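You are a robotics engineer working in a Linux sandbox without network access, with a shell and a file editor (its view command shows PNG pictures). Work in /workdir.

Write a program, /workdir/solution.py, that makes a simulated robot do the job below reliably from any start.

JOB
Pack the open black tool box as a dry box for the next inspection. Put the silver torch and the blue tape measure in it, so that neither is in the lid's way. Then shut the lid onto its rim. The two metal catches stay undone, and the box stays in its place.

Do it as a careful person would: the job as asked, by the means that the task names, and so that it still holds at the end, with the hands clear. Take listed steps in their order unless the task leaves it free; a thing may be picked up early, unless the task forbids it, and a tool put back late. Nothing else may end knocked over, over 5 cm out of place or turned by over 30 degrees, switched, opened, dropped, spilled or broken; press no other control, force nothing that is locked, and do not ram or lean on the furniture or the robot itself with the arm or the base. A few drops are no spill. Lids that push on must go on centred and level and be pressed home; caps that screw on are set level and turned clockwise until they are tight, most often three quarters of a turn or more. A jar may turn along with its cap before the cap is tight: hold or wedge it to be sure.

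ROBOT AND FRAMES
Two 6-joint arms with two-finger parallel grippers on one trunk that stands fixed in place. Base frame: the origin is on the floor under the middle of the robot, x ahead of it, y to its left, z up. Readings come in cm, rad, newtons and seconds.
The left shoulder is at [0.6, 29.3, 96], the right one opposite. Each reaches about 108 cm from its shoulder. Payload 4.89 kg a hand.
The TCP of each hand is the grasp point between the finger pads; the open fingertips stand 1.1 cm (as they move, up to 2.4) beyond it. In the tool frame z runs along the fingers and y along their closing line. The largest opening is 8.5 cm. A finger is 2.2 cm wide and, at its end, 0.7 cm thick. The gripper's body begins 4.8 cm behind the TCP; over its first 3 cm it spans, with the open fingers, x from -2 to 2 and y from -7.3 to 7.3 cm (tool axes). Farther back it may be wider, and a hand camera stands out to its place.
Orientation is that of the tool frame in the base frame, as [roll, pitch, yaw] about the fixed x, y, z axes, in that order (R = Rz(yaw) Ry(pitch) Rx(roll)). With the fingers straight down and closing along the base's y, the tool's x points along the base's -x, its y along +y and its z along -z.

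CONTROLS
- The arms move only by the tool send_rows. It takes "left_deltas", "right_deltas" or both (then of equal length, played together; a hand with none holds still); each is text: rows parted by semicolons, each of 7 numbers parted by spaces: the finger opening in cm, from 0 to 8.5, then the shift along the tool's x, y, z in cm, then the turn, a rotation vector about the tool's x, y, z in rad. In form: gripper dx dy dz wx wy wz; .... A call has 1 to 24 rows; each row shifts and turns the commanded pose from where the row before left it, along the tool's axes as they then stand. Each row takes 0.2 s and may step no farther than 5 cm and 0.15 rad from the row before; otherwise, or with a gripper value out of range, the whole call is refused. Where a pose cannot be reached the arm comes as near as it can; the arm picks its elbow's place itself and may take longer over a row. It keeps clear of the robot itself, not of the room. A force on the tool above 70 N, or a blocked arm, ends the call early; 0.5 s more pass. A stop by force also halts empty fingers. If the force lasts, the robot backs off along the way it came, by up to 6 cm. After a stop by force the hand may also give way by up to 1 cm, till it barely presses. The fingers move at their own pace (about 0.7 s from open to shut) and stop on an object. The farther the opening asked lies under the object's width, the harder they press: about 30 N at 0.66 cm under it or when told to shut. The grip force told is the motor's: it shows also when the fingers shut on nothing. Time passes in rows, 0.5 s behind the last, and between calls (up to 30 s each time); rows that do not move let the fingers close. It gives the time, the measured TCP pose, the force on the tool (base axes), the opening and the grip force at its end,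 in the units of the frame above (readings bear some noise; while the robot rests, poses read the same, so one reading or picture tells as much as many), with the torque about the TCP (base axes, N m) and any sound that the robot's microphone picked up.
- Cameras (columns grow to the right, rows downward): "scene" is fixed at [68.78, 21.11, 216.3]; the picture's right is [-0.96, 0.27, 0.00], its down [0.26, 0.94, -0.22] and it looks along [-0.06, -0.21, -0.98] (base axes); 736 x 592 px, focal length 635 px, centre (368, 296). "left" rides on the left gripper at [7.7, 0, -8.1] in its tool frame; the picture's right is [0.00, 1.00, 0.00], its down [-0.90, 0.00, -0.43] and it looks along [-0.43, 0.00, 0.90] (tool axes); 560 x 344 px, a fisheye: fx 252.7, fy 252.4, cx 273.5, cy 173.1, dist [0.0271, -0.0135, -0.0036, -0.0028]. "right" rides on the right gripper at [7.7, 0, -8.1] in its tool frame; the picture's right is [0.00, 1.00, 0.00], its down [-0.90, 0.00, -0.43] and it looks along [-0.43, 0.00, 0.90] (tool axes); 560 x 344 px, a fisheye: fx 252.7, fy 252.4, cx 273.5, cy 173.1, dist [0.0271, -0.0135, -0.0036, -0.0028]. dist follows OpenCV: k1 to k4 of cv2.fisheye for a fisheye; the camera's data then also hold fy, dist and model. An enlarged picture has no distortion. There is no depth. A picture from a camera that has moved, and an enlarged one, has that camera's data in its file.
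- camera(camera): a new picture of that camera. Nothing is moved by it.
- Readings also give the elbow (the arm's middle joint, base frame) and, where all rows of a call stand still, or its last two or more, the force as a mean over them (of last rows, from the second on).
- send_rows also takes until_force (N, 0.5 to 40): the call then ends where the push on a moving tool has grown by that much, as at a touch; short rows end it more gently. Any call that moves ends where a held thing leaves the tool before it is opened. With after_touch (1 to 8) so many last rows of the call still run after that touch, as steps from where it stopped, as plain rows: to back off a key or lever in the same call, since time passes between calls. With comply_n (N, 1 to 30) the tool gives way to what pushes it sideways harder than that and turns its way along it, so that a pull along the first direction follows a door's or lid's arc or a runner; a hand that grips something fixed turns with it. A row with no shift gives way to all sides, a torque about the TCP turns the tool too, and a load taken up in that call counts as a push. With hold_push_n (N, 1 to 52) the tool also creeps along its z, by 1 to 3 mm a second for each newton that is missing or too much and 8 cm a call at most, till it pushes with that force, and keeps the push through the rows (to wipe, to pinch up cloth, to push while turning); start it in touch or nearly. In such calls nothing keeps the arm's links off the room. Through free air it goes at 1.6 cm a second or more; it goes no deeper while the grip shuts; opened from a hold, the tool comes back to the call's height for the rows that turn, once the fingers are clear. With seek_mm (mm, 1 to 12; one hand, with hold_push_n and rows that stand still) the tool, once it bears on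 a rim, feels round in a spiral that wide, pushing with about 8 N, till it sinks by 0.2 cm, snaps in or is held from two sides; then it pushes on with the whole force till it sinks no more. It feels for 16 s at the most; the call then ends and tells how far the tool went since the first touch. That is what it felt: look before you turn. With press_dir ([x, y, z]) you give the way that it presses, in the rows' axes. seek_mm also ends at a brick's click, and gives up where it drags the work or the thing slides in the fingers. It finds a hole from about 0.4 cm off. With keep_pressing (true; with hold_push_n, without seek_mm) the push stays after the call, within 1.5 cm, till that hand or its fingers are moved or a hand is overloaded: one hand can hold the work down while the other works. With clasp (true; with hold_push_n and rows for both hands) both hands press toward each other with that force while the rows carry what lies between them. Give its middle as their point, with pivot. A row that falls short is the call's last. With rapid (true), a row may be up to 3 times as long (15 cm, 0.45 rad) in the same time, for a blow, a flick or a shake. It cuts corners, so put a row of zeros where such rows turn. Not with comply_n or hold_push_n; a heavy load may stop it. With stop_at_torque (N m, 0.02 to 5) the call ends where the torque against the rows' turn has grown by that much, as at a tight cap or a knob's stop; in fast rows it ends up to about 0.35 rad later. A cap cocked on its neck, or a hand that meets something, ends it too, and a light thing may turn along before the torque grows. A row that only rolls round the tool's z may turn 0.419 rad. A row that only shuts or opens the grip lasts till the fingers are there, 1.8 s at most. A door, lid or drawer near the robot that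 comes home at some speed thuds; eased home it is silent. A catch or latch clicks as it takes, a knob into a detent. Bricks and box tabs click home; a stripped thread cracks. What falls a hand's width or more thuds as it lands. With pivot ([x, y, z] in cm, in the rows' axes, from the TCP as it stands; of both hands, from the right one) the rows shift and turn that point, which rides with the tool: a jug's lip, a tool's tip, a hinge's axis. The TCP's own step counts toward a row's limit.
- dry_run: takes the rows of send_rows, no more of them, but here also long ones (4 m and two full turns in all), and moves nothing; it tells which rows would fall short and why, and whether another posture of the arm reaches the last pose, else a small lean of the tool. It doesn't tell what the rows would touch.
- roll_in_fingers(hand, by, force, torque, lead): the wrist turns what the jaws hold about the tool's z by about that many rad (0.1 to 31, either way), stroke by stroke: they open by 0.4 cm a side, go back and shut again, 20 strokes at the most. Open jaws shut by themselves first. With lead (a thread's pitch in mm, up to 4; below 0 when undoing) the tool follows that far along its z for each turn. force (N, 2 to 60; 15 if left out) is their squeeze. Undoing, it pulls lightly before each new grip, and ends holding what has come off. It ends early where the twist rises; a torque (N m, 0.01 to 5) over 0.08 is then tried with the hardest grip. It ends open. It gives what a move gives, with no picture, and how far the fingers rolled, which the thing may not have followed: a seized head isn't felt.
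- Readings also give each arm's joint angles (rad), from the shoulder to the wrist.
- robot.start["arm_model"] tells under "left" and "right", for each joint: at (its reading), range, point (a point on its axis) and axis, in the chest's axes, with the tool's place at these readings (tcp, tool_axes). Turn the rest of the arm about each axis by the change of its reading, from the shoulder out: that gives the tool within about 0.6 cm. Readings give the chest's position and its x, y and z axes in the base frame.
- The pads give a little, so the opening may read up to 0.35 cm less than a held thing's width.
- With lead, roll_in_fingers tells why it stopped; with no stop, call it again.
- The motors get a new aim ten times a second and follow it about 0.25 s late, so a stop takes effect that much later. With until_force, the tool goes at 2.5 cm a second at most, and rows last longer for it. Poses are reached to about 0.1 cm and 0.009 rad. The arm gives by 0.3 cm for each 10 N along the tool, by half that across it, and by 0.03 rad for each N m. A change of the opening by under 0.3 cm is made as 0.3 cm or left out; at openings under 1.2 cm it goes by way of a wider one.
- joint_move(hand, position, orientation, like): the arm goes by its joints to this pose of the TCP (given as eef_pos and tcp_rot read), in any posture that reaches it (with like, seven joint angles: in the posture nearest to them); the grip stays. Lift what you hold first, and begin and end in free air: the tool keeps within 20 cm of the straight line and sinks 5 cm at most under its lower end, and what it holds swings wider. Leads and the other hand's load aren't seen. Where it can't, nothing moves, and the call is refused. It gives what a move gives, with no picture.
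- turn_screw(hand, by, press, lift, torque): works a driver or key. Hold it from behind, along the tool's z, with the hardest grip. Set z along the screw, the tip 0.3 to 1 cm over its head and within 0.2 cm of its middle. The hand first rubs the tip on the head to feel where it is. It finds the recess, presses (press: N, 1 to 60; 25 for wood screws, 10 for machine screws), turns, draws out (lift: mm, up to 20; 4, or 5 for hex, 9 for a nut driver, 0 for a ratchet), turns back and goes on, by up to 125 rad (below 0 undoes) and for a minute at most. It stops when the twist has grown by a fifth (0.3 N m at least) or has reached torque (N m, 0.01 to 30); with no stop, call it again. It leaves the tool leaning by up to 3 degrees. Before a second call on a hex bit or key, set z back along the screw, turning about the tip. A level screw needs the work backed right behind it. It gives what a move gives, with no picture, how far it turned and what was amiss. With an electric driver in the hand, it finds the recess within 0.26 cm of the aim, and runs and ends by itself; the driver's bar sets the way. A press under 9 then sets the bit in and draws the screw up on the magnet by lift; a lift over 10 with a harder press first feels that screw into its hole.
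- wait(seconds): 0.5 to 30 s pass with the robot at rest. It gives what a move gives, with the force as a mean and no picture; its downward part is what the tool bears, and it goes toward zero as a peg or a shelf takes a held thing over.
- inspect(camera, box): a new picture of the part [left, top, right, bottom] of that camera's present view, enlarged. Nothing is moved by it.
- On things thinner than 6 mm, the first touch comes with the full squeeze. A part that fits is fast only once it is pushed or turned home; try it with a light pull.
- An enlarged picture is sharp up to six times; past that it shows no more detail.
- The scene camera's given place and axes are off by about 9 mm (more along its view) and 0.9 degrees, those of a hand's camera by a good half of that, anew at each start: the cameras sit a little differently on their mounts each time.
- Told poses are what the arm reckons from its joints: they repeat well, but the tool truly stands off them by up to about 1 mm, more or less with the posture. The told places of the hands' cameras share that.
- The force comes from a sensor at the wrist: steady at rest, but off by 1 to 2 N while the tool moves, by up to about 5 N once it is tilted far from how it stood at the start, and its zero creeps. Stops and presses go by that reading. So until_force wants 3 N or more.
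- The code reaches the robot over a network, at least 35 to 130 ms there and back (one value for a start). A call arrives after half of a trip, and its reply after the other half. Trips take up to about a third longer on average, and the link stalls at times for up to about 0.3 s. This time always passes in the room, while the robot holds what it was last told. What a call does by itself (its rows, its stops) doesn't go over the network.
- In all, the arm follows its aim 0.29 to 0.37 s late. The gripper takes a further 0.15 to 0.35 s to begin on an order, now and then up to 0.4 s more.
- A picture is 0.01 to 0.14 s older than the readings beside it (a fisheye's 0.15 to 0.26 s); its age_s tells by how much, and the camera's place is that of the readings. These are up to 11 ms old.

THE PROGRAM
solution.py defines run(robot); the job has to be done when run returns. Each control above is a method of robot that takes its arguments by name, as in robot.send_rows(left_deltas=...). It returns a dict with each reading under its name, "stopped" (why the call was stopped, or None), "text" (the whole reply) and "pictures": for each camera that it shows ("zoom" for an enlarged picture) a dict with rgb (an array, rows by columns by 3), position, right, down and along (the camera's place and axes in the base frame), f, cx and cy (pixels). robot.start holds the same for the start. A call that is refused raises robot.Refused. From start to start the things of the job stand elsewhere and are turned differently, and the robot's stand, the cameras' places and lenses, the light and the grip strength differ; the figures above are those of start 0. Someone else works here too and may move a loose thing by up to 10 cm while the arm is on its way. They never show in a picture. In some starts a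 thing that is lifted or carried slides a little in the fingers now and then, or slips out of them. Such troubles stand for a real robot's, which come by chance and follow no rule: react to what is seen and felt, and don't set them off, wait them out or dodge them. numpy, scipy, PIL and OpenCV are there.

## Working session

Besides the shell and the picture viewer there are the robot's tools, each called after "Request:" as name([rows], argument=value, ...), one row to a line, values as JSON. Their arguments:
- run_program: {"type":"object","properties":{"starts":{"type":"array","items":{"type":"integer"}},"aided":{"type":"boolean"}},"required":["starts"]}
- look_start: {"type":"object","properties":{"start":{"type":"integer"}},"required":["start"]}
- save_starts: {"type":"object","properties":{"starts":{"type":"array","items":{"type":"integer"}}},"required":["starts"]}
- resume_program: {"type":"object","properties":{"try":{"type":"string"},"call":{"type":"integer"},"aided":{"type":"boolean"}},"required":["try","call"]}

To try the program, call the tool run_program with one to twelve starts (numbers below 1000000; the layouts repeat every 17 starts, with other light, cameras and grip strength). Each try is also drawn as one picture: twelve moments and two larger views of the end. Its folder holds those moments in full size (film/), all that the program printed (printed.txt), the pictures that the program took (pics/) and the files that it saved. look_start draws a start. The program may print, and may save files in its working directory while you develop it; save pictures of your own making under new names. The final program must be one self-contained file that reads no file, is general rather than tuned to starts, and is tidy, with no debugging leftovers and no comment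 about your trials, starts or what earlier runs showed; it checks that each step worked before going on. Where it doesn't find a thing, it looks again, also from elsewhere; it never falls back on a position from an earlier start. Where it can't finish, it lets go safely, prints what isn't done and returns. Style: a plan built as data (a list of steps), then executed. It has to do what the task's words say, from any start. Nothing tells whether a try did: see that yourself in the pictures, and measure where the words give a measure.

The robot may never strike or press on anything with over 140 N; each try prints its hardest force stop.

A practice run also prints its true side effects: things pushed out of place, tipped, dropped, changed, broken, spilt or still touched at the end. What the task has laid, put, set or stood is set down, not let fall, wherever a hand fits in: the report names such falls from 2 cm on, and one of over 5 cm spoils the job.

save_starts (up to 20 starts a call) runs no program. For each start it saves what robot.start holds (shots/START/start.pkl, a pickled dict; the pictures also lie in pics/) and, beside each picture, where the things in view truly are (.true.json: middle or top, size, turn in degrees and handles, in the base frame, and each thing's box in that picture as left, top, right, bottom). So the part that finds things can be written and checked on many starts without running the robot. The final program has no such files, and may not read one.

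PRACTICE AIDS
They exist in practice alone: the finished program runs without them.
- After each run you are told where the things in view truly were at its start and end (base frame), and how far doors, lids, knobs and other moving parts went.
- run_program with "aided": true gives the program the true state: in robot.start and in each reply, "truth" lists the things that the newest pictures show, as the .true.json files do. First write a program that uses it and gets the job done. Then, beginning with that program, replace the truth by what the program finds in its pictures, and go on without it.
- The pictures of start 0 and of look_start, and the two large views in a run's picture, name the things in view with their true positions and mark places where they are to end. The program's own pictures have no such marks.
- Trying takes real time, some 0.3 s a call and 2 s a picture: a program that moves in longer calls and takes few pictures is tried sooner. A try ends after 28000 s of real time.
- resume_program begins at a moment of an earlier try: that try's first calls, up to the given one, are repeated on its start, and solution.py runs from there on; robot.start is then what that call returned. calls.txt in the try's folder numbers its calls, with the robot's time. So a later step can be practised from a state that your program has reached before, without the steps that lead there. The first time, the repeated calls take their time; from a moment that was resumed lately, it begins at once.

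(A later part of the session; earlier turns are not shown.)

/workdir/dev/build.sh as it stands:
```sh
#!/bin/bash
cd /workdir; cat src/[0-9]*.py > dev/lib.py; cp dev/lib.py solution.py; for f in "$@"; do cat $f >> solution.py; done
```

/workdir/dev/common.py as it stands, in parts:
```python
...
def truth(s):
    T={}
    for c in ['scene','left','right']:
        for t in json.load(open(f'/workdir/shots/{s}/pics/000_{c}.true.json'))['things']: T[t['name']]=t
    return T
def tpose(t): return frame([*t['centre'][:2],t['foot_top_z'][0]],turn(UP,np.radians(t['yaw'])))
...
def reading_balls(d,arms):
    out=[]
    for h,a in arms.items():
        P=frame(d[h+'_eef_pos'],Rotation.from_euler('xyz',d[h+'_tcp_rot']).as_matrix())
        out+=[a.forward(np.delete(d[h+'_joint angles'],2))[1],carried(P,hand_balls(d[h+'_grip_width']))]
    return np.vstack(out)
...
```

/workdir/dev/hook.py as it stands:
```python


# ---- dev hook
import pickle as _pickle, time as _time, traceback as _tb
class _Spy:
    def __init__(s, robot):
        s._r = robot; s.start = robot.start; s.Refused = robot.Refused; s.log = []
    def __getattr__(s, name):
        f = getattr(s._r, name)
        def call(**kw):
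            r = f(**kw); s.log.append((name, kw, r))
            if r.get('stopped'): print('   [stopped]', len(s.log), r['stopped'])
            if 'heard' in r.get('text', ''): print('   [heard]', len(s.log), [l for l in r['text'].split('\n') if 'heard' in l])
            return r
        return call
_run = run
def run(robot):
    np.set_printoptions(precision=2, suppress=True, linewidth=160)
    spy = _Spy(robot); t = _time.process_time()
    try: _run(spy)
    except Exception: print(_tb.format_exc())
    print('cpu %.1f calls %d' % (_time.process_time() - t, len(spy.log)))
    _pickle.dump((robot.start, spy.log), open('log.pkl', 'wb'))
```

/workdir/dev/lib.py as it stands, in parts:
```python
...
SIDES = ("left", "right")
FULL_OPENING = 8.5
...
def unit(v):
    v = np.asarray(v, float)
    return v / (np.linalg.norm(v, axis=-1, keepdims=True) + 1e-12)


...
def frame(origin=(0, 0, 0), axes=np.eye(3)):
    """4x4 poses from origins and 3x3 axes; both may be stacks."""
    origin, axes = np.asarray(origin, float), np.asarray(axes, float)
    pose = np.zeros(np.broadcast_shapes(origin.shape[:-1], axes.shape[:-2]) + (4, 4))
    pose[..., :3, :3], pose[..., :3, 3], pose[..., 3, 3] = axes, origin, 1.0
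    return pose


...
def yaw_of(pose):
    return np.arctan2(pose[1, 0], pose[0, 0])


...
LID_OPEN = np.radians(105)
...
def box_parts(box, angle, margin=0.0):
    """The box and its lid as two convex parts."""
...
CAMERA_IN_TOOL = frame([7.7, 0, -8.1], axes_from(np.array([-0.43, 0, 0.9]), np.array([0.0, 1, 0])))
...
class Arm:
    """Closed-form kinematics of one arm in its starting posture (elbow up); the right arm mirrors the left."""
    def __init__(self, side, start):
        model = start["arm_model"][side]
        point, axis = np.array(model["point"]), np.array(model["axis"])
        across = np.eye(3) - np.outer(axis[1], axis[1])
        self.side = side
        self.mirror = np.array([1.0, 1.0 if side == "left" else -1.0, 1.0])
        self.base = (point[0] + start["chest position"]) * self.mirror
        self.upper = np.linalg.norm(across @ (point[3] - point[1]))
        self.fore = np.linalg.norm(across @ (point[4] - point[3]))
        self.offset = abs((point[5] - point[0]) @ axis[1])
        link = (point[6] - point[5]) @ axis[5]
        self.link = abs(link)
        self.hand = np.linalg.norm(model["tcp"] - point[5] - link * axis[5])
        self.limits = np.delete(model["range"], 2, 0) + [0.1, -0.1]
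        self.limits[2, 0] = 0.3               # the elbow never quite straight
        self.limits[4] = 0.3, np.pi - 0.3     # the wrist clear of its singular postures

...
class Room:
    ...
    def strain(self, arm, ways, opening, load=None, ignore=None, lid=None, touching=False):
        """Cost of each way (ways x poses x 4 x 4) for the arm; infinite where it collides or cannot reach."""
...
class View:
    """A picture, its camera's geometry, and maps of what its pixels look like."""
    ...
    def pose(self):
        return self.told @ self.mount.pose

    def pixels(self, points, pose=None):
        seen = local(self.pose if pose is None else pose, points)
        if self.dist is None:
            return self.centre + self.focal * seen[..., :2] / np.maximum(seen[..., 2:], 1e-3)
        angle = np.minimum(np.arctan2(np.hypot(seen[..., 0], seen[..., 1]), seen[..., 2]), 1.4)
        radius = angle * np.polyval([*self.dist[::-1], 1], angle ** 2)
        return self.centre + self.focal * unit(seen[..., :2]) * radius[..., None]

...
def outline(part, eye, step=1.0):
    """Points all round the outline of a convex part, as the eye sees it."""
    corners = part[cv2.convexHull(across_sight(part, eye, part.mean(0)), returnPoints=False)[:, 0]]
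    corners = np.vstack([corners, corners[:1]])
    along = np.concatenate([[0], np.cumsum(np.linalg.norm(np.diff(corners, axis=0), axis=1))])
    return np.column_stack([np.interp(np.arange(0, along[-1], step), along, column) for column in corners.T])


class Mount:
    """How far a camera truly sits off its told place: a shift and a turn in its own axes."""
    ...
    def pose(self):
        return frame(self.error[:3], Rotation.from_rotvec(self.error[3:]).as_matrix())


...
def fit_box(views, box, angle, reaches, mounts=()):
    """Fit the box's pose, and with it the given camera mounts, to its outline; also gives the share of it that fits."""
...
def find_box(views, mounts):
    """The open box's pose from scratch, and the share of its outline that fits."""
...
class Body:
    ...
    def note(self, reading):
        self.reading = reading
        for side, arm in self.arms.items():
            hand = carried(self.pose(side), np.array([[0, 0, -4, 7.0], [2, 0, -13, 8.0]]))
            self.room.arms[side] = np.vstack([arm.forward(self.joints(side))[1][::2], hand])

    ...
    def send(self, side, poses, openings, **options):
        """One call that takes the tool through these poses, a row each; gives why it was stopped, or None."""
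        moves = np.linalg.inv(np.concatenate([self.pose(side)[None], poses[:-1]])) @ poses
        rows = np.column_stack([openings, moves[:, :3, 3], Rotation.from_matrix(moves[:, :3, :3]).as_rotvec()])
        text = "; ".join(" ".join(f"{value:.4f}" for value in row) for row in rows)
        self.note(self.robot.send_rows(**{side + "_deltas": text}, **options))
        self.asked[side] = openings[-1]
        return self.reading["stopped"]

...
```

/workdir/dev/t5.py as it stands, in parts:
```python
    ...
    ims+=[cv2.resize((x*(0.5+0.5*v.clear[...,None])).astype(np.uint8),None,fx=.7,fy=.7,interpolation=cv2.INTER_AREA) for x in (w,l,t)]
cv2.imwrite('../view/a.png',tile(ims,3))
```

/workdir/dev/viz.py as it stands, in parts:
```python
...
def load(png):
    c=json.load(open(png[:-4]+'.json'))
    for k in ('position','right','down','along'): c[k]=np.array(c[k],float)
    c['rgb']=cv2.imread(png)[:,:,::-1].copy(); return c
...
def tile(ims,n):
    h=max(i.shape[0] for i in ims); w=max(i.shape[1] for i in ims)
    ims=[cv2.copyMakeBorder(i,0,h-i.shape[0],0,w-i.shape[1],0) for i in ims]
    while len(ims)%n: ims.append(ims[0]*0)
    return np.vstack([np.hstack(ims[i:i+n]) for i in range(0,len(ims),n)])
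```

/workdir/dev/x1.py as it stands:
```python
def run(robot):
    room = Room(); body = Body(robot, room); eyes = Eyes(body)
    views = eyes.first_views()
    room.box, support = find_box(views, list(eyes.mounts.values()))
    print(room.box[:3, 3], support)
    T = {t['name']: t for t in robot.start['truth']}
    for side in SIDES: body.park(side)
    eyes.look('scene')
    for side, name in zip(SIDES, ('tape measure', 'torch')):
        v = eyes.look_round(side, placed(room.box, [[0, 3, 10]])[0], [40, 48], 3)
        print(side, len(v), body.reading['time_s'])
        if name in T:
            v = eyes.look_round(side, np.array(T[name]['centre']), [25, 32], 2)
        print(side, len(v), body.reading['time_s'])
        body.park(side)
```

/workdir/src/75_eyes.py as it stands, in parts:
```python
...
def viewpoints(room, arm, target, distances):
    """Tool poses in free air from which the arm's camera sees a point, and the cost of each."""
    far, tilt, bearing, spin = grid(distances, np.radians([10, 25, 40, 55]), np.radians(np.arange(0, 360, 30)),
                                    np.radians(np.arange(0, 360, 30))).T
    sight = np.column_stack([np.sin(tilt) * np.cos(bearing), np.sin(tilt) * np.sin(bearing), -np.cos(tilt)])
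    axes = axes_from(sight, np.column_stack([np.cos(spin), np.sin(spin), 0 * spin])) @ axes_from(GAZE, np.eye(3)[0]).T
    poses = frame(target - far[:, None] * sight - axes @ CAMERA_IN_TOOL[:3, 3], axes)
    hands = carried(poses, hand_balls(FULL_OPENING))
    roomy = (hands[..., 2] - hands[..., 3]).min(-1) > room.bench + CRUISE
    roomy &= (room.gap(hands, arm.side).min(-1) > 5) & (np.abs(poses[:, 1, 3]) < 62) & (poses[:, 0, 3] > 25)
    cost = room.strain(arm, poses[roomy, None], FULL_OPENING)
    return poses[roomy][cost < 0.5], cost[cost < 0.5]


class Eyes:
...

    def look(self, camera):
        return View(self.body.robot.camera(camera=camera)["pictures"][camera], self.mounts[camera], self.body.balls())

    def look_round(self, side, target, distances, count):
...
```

View /workdir/view/a.png

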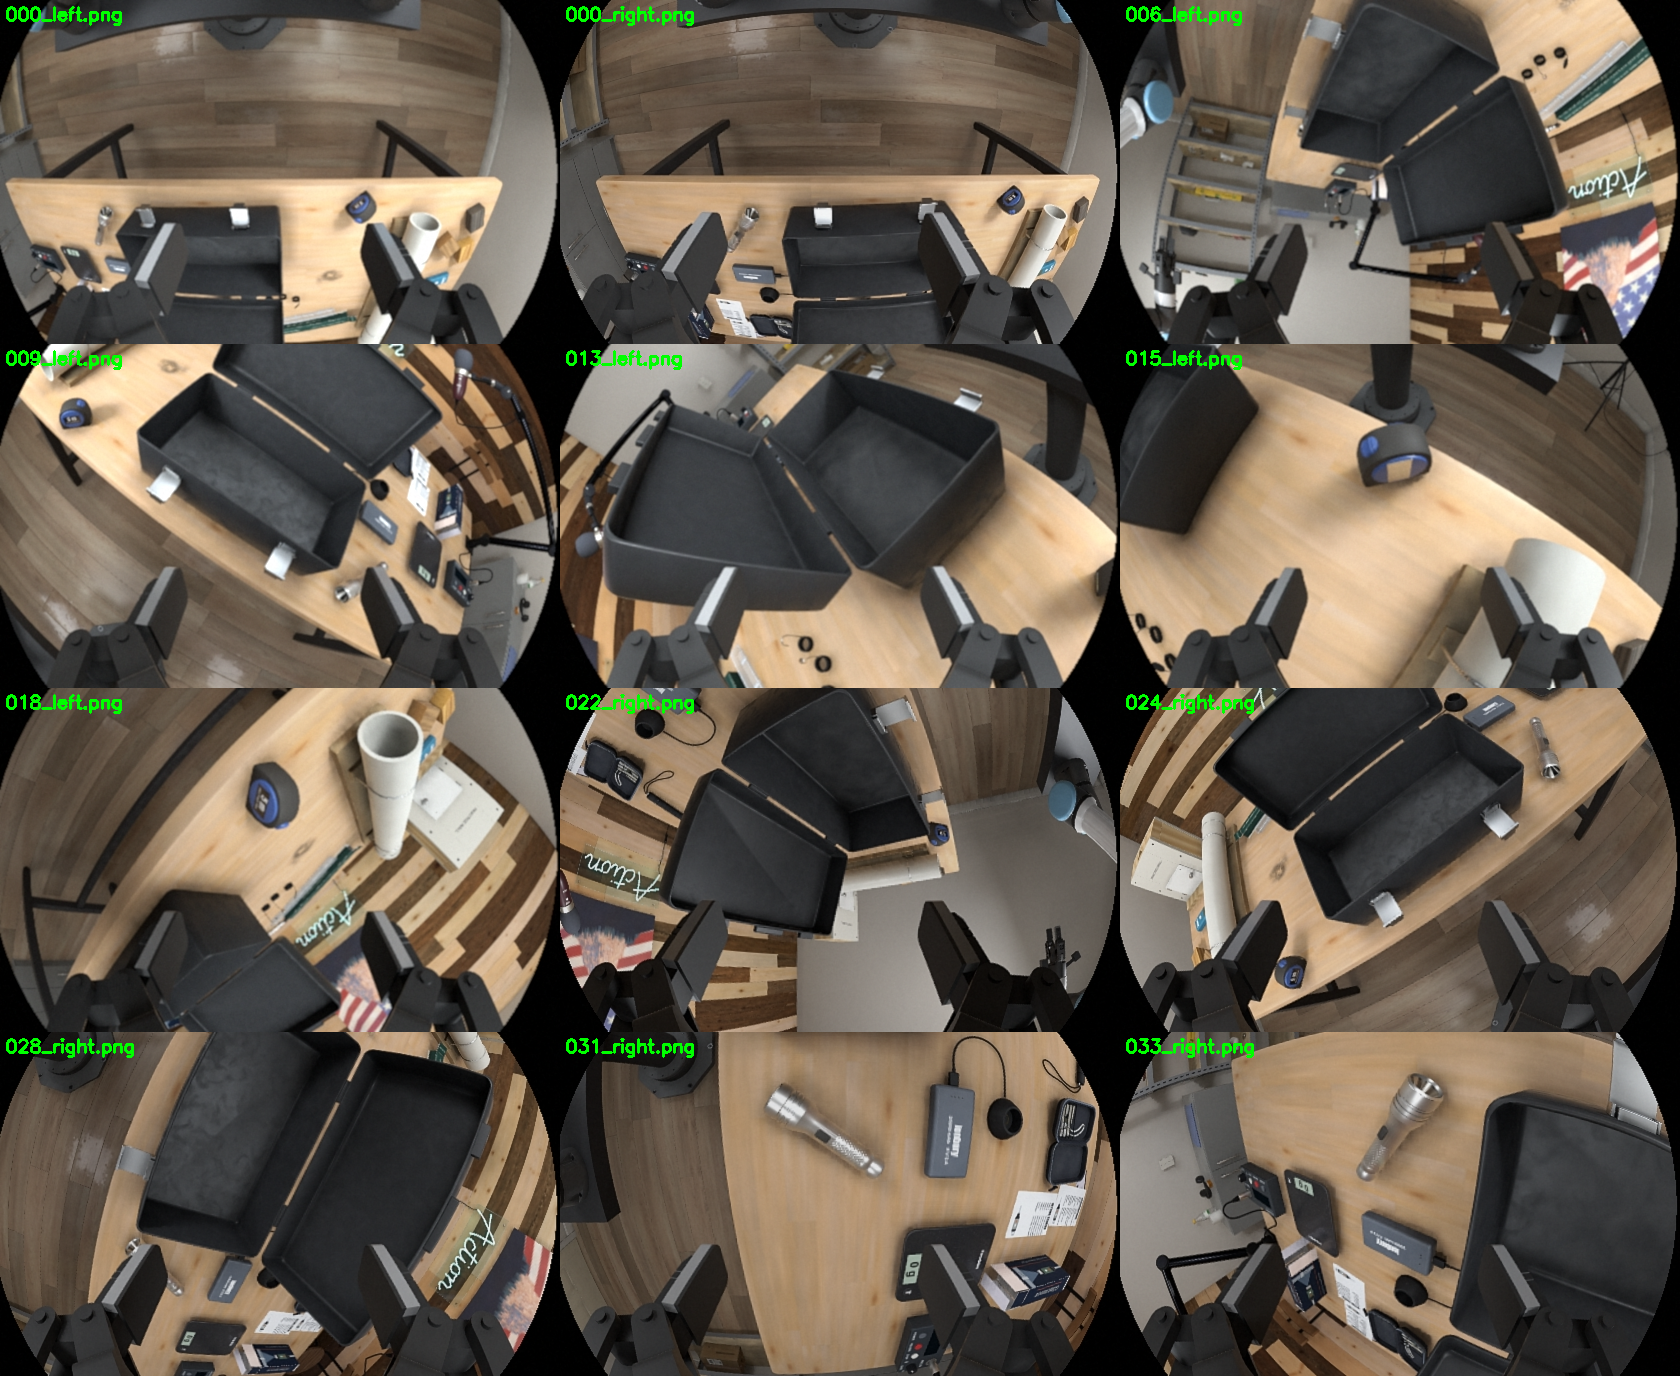

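```bash
cd /workdir/dev; cat >> common.py <<'EOF'
import glob
def replay(run):
    """views of a logged run: list of (index,camera,View,truth)"""
    st,log=pickle.load(open(glob.glob(f'/workdir/runs/{run}*/log.pkl')[0],'rb'))
    arms={h:Arm(h,st) for h in SIDES}
    M={'scene':Mount([.9,.9,1.3],.9),'left':Mount([.5,.5,.5],.5),'right':Mount([.5,.5,.5],.5)}
    b=reading_balls(st,arms); out=[]
    for c in M: out.append((0,c,View(st['pictures'][c],M[c],b),st.get('truth')))
    for i,(name,kw,r) in enumerate(log):
        if 'left_eef_pos' in r: b=reading_balls(r,arms)
        if name=='camera': c=kw['camera']; out.append((i+1,c,View(r['pictures'][c],M[c],b),r.get('truth')))
    return out,M,st,log
def true_box(s):
    T=truth(s%17); B=tpose(T['tool box']); return B
def berr(b,B): return np.array([*(b[:3,3]-B[:3,3]),np.degrees((yaw_of(b)-yaw_of(B)+np.pi)%(2*np.pi)-np.pi)])
def draw_box(v,box,angle=LID_OPEN,scale=2):
    im=cv2.resize(v.rgb[:,:,::-1],None,fx=scale,fy=scale,interpolation=cv2.INTER_CUBIC)
    im=np.clip(255*(im/255.)**0.6,0,255).astype(np.uint8)
    for part in box_parts(box,angle):
        for u in v.pixels(outline(part,v.pose[:3,3])): cv2.circle(im,(int((u[0]+.5)*scale),int((u[1]+.5)*scale)),1,(0,255,0),-1)
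    return im
EOF
cat > t7.py <<'EOF'
from common import *
from viz import tile
for s in (0,9):
    V,M,st,log=replay(f'009_start{s}'); B=true_box(s)
    vs=[v for _,_,v,_ in V]
    b,sup=find_box(vs[:3],list(M.values())); print(berr(b,B),sup)
    t=time.time(); b,sup=fit_box(vs,b,LID_OPEN,(2,1,0.5,0.3),list(M.values())); print(berr(b,B),sup,time.time()-t)
    for c,m in M.items(): print(c,m.error[:3],np.degrees(m.error[3:]))
    if s==0:
        cv2.imwrite('../view/a.png',tile([draw_box(v,b) for i,c,v,_ in V if i in (6,9,13,22,24,28,5,8,12,21,23,27)][:4],2))
        print([(i,c) for i,c,_,_ in V])
        # microphone
        A=[];bb=[]
        for i,px in ((1,(462,26)),(2,(30,191))):
            v=[v for j,c,v,_ in V if c=='left' and j>0][i]; e=v.pose[:3,3]
            import cv2 as _c
            und=_c.fisheye.undistortPoints(np.array([[px]],float),np.array([[v.focal[0],0,v.centre[0]],[0,v.focal[1],v.centre[1]],[0,0,1]]),np.array(v.dist))[0,0]
            d=unit(v.pose[:3,:3]@[*und,1]); P=np.eye(3)-np.outer(d,d); A.append(P); bb.append(P@e)
        print('mic',np.linalg.lstsq(np.vstack(A),np.concatenate(bb),rcond=None)[:2])
EOF
python t7.py
```

```text
[ 1.15 -0.49 -0.34 -0.19] 0.8566666666666667
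[ 0.63  0.06 -0.41 -0.43] 0.5263879369431117 0.45329952239990234
scene [ 0.01 -0.23 -1.71] [ 0.05  0.81 -0.1 ]
left [ 0.05  0.07 -0.12] [0.25 0.18 0.03]
right [0.37 0.42 0.79] [0.36 0.55 0.12]
[(0, 'scene'), (0, 'left'), (0, 'right'), (3, 'scene'), (5, 'left'), (7, 'left'), (10, 'left'), (12, 'left'), (14, 'left'), (17, 'right'), (19, 'right'), (22, 'right'), (24, 'right'), (26, 'right')]
mic (array([141.08, -33.97, 129.18]), array([1.]))
[ 0.32 -0.39 -1.24 -0.4 ] 0.6426592797783933
[ 0.44 -0.54 -0.82 -0.7 ] 0.5006666666666667 0.4405794143676758
scene [-0.86  0.38 -0.67] [ 0.47  1.11 -0.25]
left [-0.02  0.44  0.52] [ 0.24 -0.09 -0.27]
right [-0.21 -0.   -0.43] [-0.27  0.14 -0.11]
```

View /workdir/view/a.png

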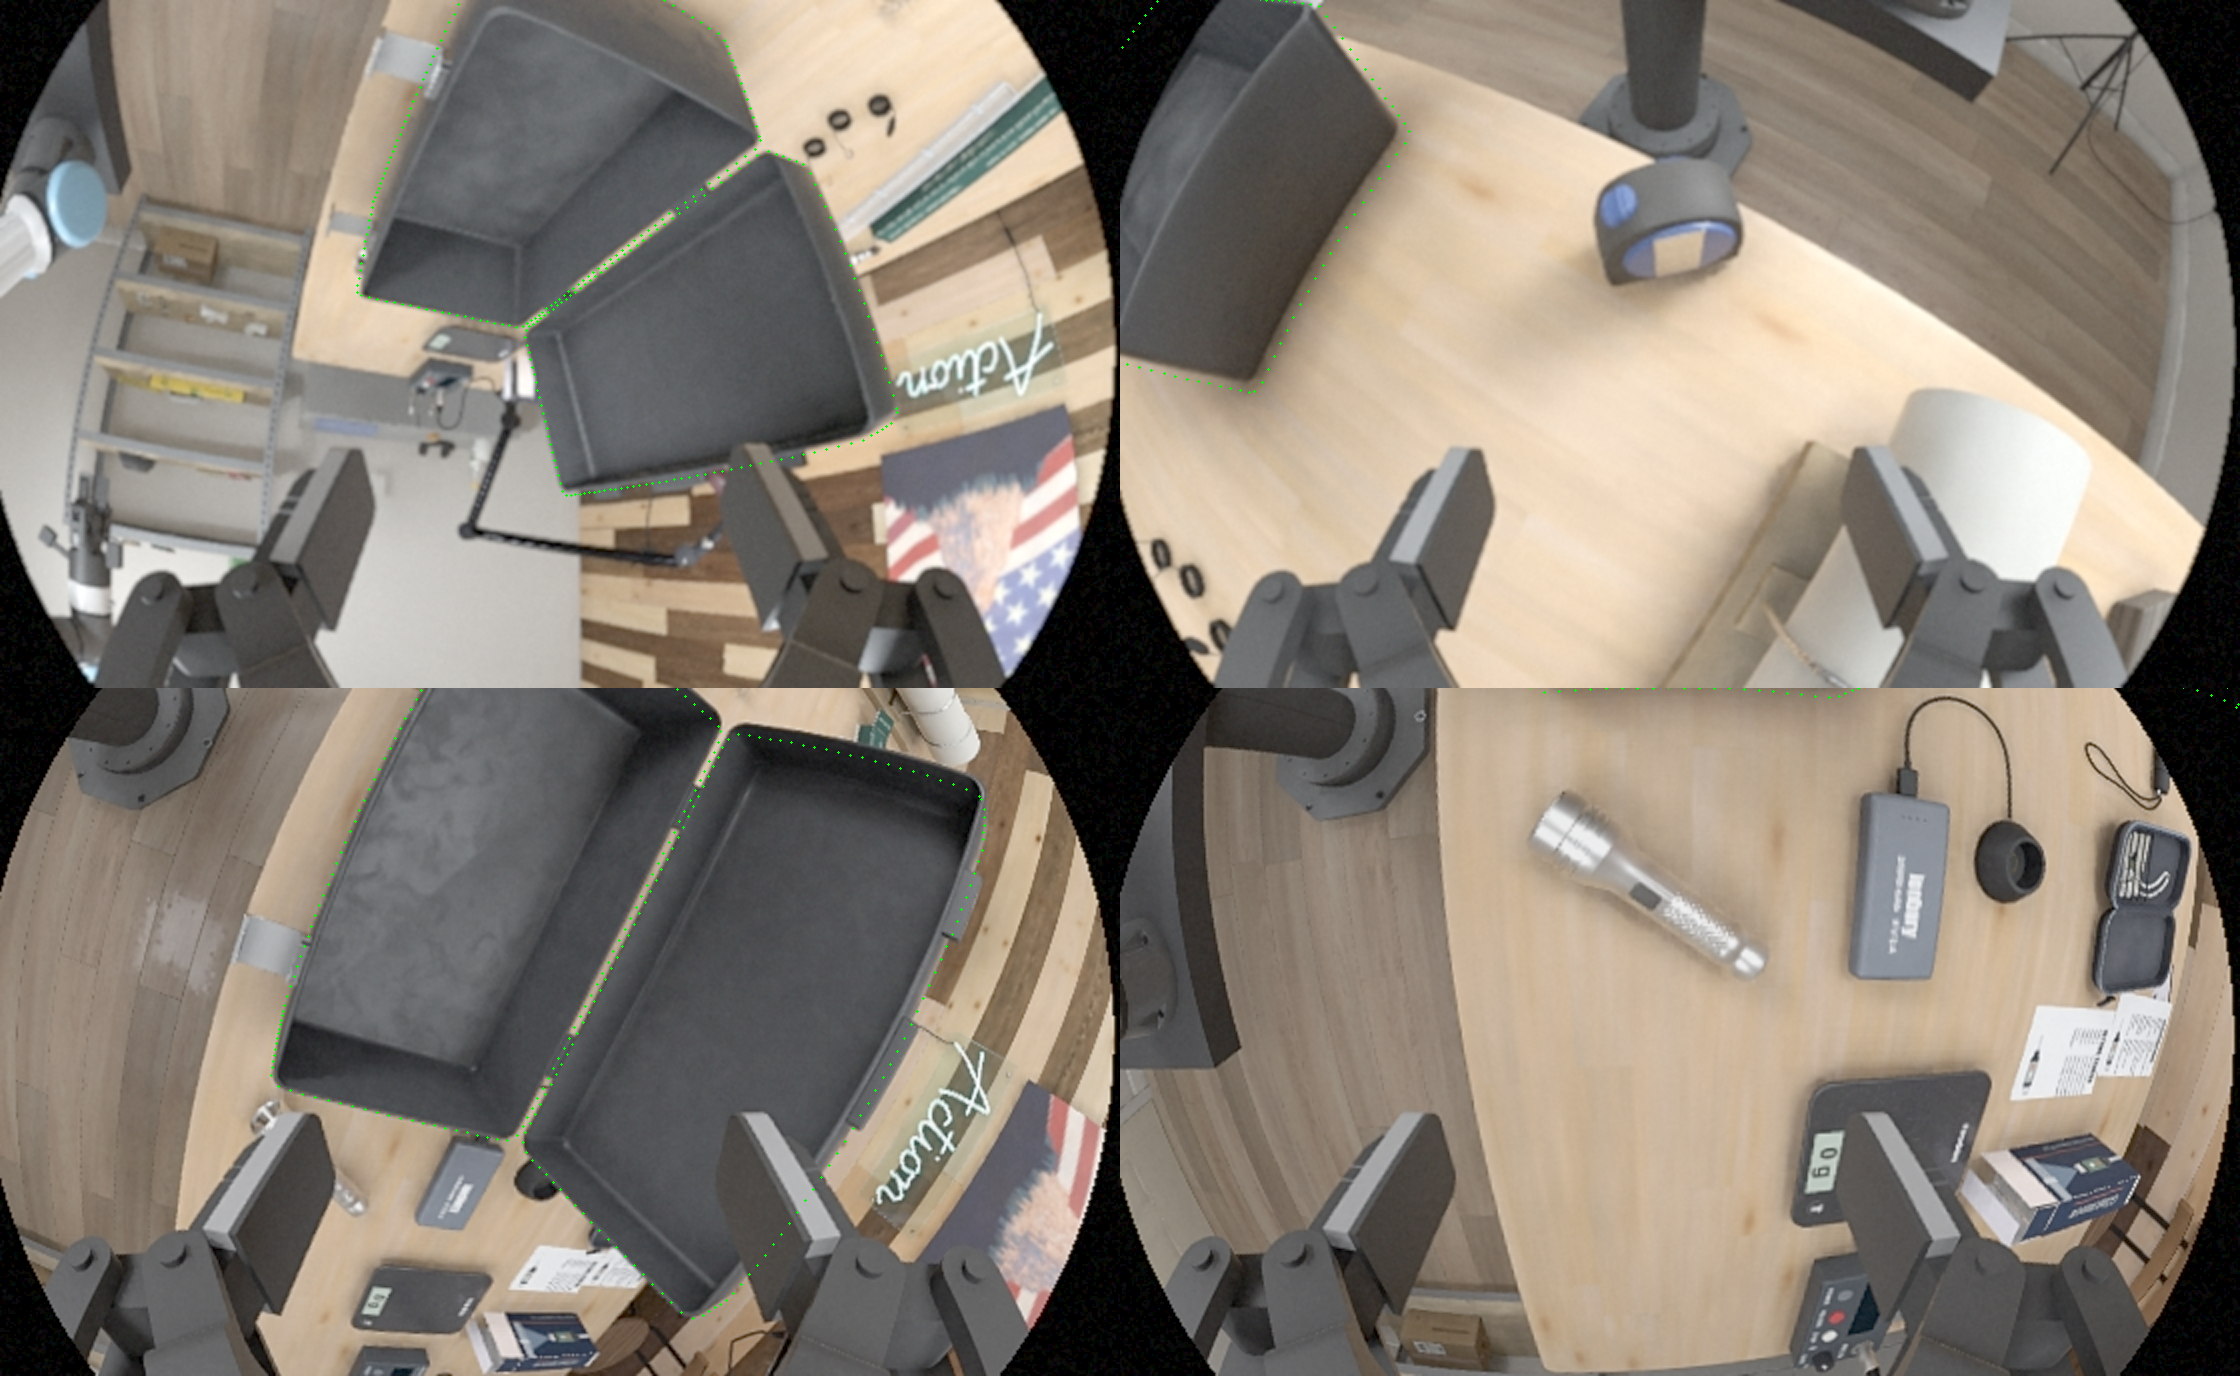

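```bash
cd /workdir/dev; cat > t8.py <<'EOF'
from common import *
V,M,st,log=replay('009_start0')
last=None
for i,(name,kw,r) in enumerate(log):
    if name=='send_rows':
        last=r; k=[k for k in kw if 'deltas' in k][0]; rows=kw[k].split(';'); print(i+1,len(rows),r['time_s'],rows[-2:],)
    else:
        c=kw['camera']
        if c=='scene': continue
        p=r['pictures'][c]; P=frame(last[c+'_eef_pos'],Rotation.from_euler('xyz',last[c+'_tcp_rot']).as_matrix())@CAMERA_IN_TOOL
        print(i+1,c,p['age_s'],r['taken'],np.array(p['position'])-P[:3,3],np.degrees(np.array(p['along'])-P[:3,2]))
EOF
python t8.py
```

```text
1 13 5.5 [' 8.5000 2.2438 2.0018 1.3331 0.0000 -0.0000 -0.0000', ' 8.5000 0.0000 0.0000 0.0000 -0.0000 0.0000 0.0000']
2 13 10.0 [' 8.5000 2.4219 -2.0161 1.4286 -0.0000 -0.0000 -0.0000', ' 8.5000 0.0000 0.0000 0.0000 -0.0000 0.0000 -0.0000']
4 16 14.7 [' 8.5000 -2.2392 -1.1261 2.1271 0.0386 -0.0433 0.0544', ' 8.5000 0.0000 0.0000 -0.0000 0.0000 0.0000 0.0000']
5 left 0.233  [0.11 0.05 0.05] [0.06 0.03 0.02]
6 17 19.0 [' 8.5000 -1.5917 0.8638 -2.4102 -0.0379 0.0686 0.0879', ' 8.5000 0.0000 -0.0000 -0.0000 -0.0000 0.0000 -0.0000']
7 left 0.245  [0.06 0.03 0.04] [0.1  0.02 0.05]
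8 16 23.1 [' 8.5000 0.4965 1.0788 0.1379 0.0602 -0.0173 -0.0985', ' 8.5000 0.3881 1.1237 -0.0201 0.0600 -0.0160 -0.0988']
9 16 27.1 [' 8.5000 -1.0187 -0.1312 -1.9367 0.0664 0.0056 -0.0958', ' 8.5000 0.0000 -0.0000 -0.0000 -0.0000 -0.0000 0.0000']
10 left 0.229  [0.12 0.13 0.01] [-0.01 -0.05  0.05]
11 8 29.7 [' 8.5000 -0.8405 3.2239 -0.3820 -0.1115 -0.0257 -0.0149', ' 8.5000 -0.0000 -0.0000 0.0000 -0.0000 0.0000 0.0000']
12 left 0.227  [0.12 0.05 0.05] [ 0.04  0.04 -0.01]
13 18 34.7 [' 8.5000 1.9338 -1.8065 -1.3056 -0.0688 -0.0629 0.0644', ' 8.5000 0.0000 -0.0000 0.0000 -0.0000 0.0000 -0.0000']
14 left 0.239  [0.1  0.04 0.05] [-0.02 -0.01 -0.03]
15 14 39.1 [' 8.5000 2.0369 -2.0391 -1.9306 -0.0109 -0.0026 -0.0731', ' 8.5000 0.0000 0.0000 0.0000 0.0000 0.0000 -0.0000']
16 14 43.2 [' 8.5000 -2.4621 0.4794 2.2502 -0.0382 -0.0530 -0.0666', ' 8.5000 0.0000 0.0000 0.0000 0.0000 0.0000 0.0000']
17 right 0.216  [0.02 0.01 0.06] [ 0.05 -0.02  0.01]
18 17 47.5 [' 8.5000 -1.4922 -0.8440 -2.5389 0.0439 0.0727 -0.0822', ' 8.5000 0.0000 0.0000 -0.0000 0.0000 0.0000 0.0000']
19 right 0.215  [-0.01  0.07  0.08] [ 0.13 -0.1   0.05]
20 16 51.7 [' 8.5000 -0.1198 -0.5793 0.2847 -0.0189 0.0056 0.1152', ' 8.5000 -0.1760 -0.5720 0.2609 -0.0182 0.0072 0.1153']
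21 16 55.6 [' 8.5000 -0.6246 0.1446 -0.1022 0.0009 0.0182 0.1155', ' 8.5000 0.0000 0.0000 0.0000 -0.0000 -0.0000 -0.0000']
22 right 0.219  [ 0.04 -0.    0.07] [ 0.05 -0.    0.03]
23 11 58.9 [' 8.5000 -3.1101 -0.9193 1.0957 0.0295 0.0001 0.0548', ' 8.5000 0.0000 0.0000 0.0000 0.0000 -0.0000 0.0000']
24 right 0.197  [ 0.02 -0.01  0.07] [0.1  0.01 0.01]
25 16 63.0 [' 8.5000 0.0441 1.0958 -0.7383 0.0427 -0.0263 -0.1053', ' 8.5000 0.0000 0.0000 0.0000 -0.0000 0.0000 -0.0000']
26 right 0.209  [0.05 0.02 0.06] [-0.02  0.01 -0.02]
27 19 68.5 [' 8.5000 2.8094 1.7784 0.1569 -0.0362 -0.0493 0.0025', ' 8.5000 0.0000 0.0000 0.0000 -0.0000 0.0000 -0.0000']
```

```bash
cd /workdir/dev; cat > t9.py <<'EOF'
from common import *
from viz import tile
V,M,st,log=replay('009_start0'); B=true_box(0)
cv2.imwrite('../view/a.png',tile([draw_box(v,B) for i,c,v,_ in V if i in (5,7,10,17,19,22)],2))
EOF
python t9.py
```

```text
(no output)
```

View /workdir/view/a.png

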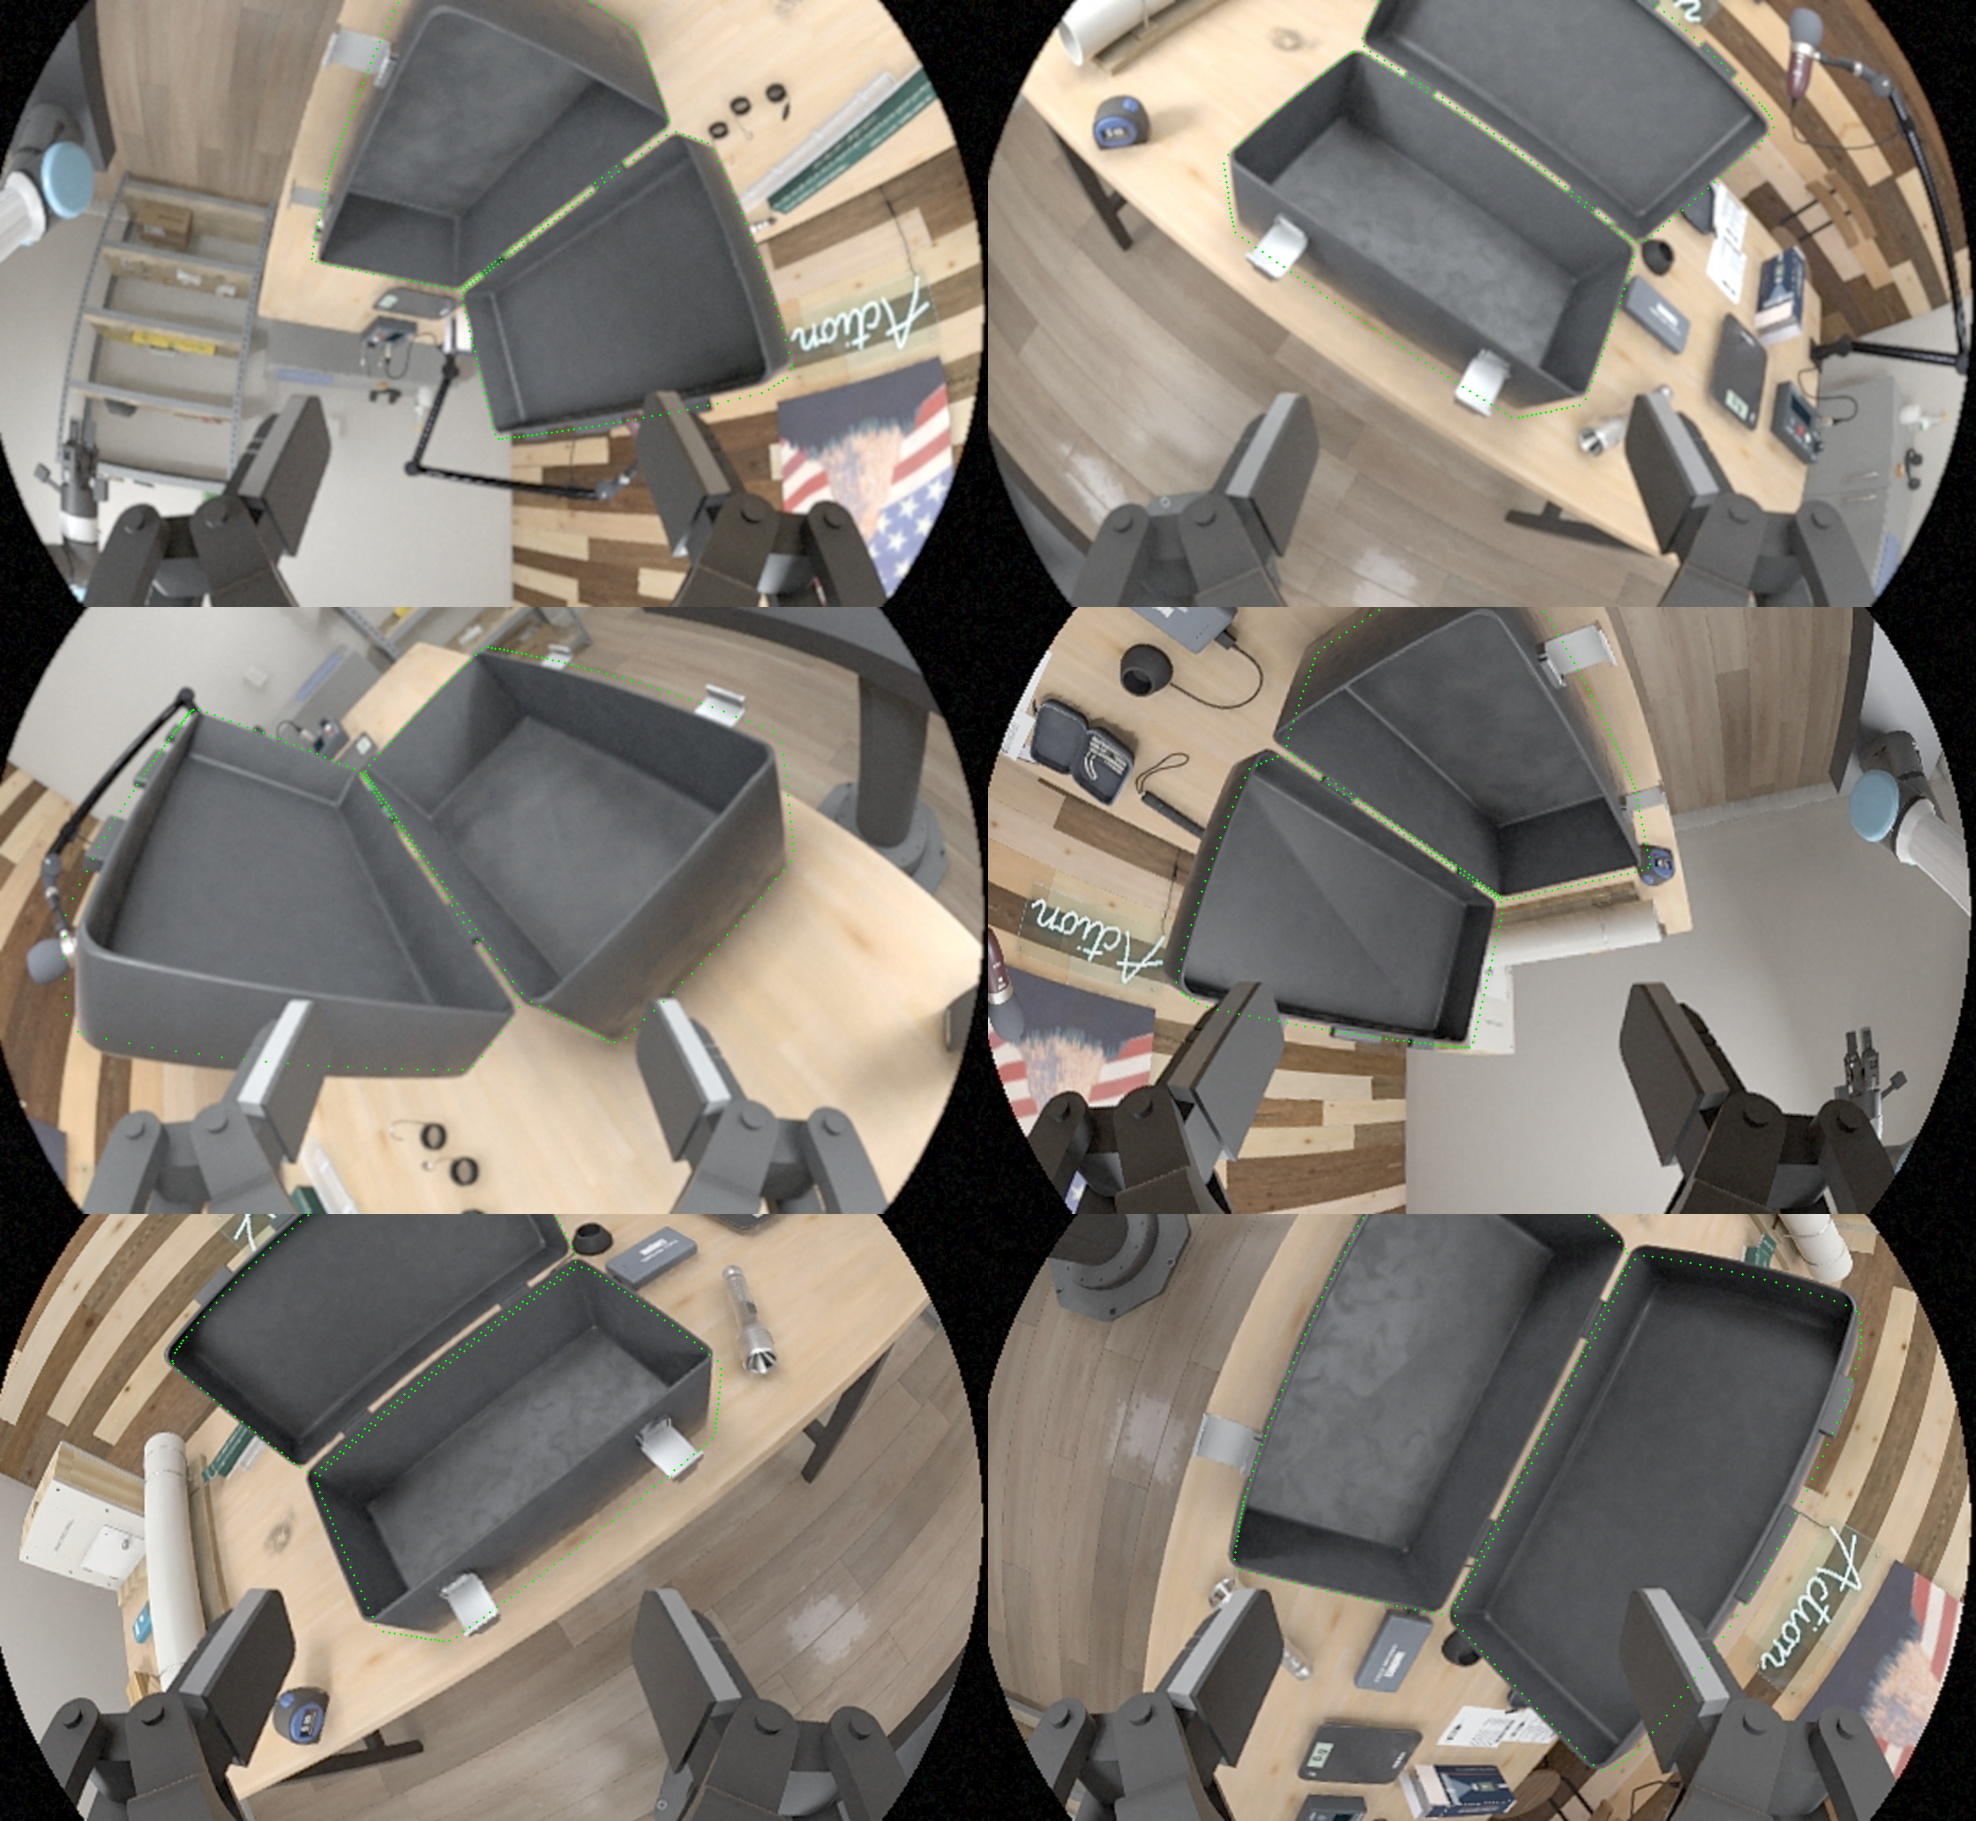

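```bash
cd /workdir; python - <<'EOF'
import re
p='src/75_eyes.py'; s=open(p).read()
s=s.replace("np.radians([10, 25, 40, 55])","np.radians([8, 22, 35, 48])")
s=s.replace("""    cost = room.strain(arm, poses[roomy, None], FULL_OPENING)
    return poses[roomy][cost < 0.5], cost[cost < 0.5]""","""    cost = room.strain(arm, poses[roomy, None], FULL_OPENING)
    return poses[roomy][cost < 0.5], (cost + 1.2 * tilt[roomy] ** 2)[cost < 0.5]""")
s=s.replace("""    def look(self, camera):
""","""    def look(self, camera):
        self.body.note(self.body.robot.wait(seconds=0.5))
""")
open(p,'w').write(s)
EOF
dev/build.sh dev/x1.py dev/hook.py; python -c "import solution"
```

```text
(no output)
```

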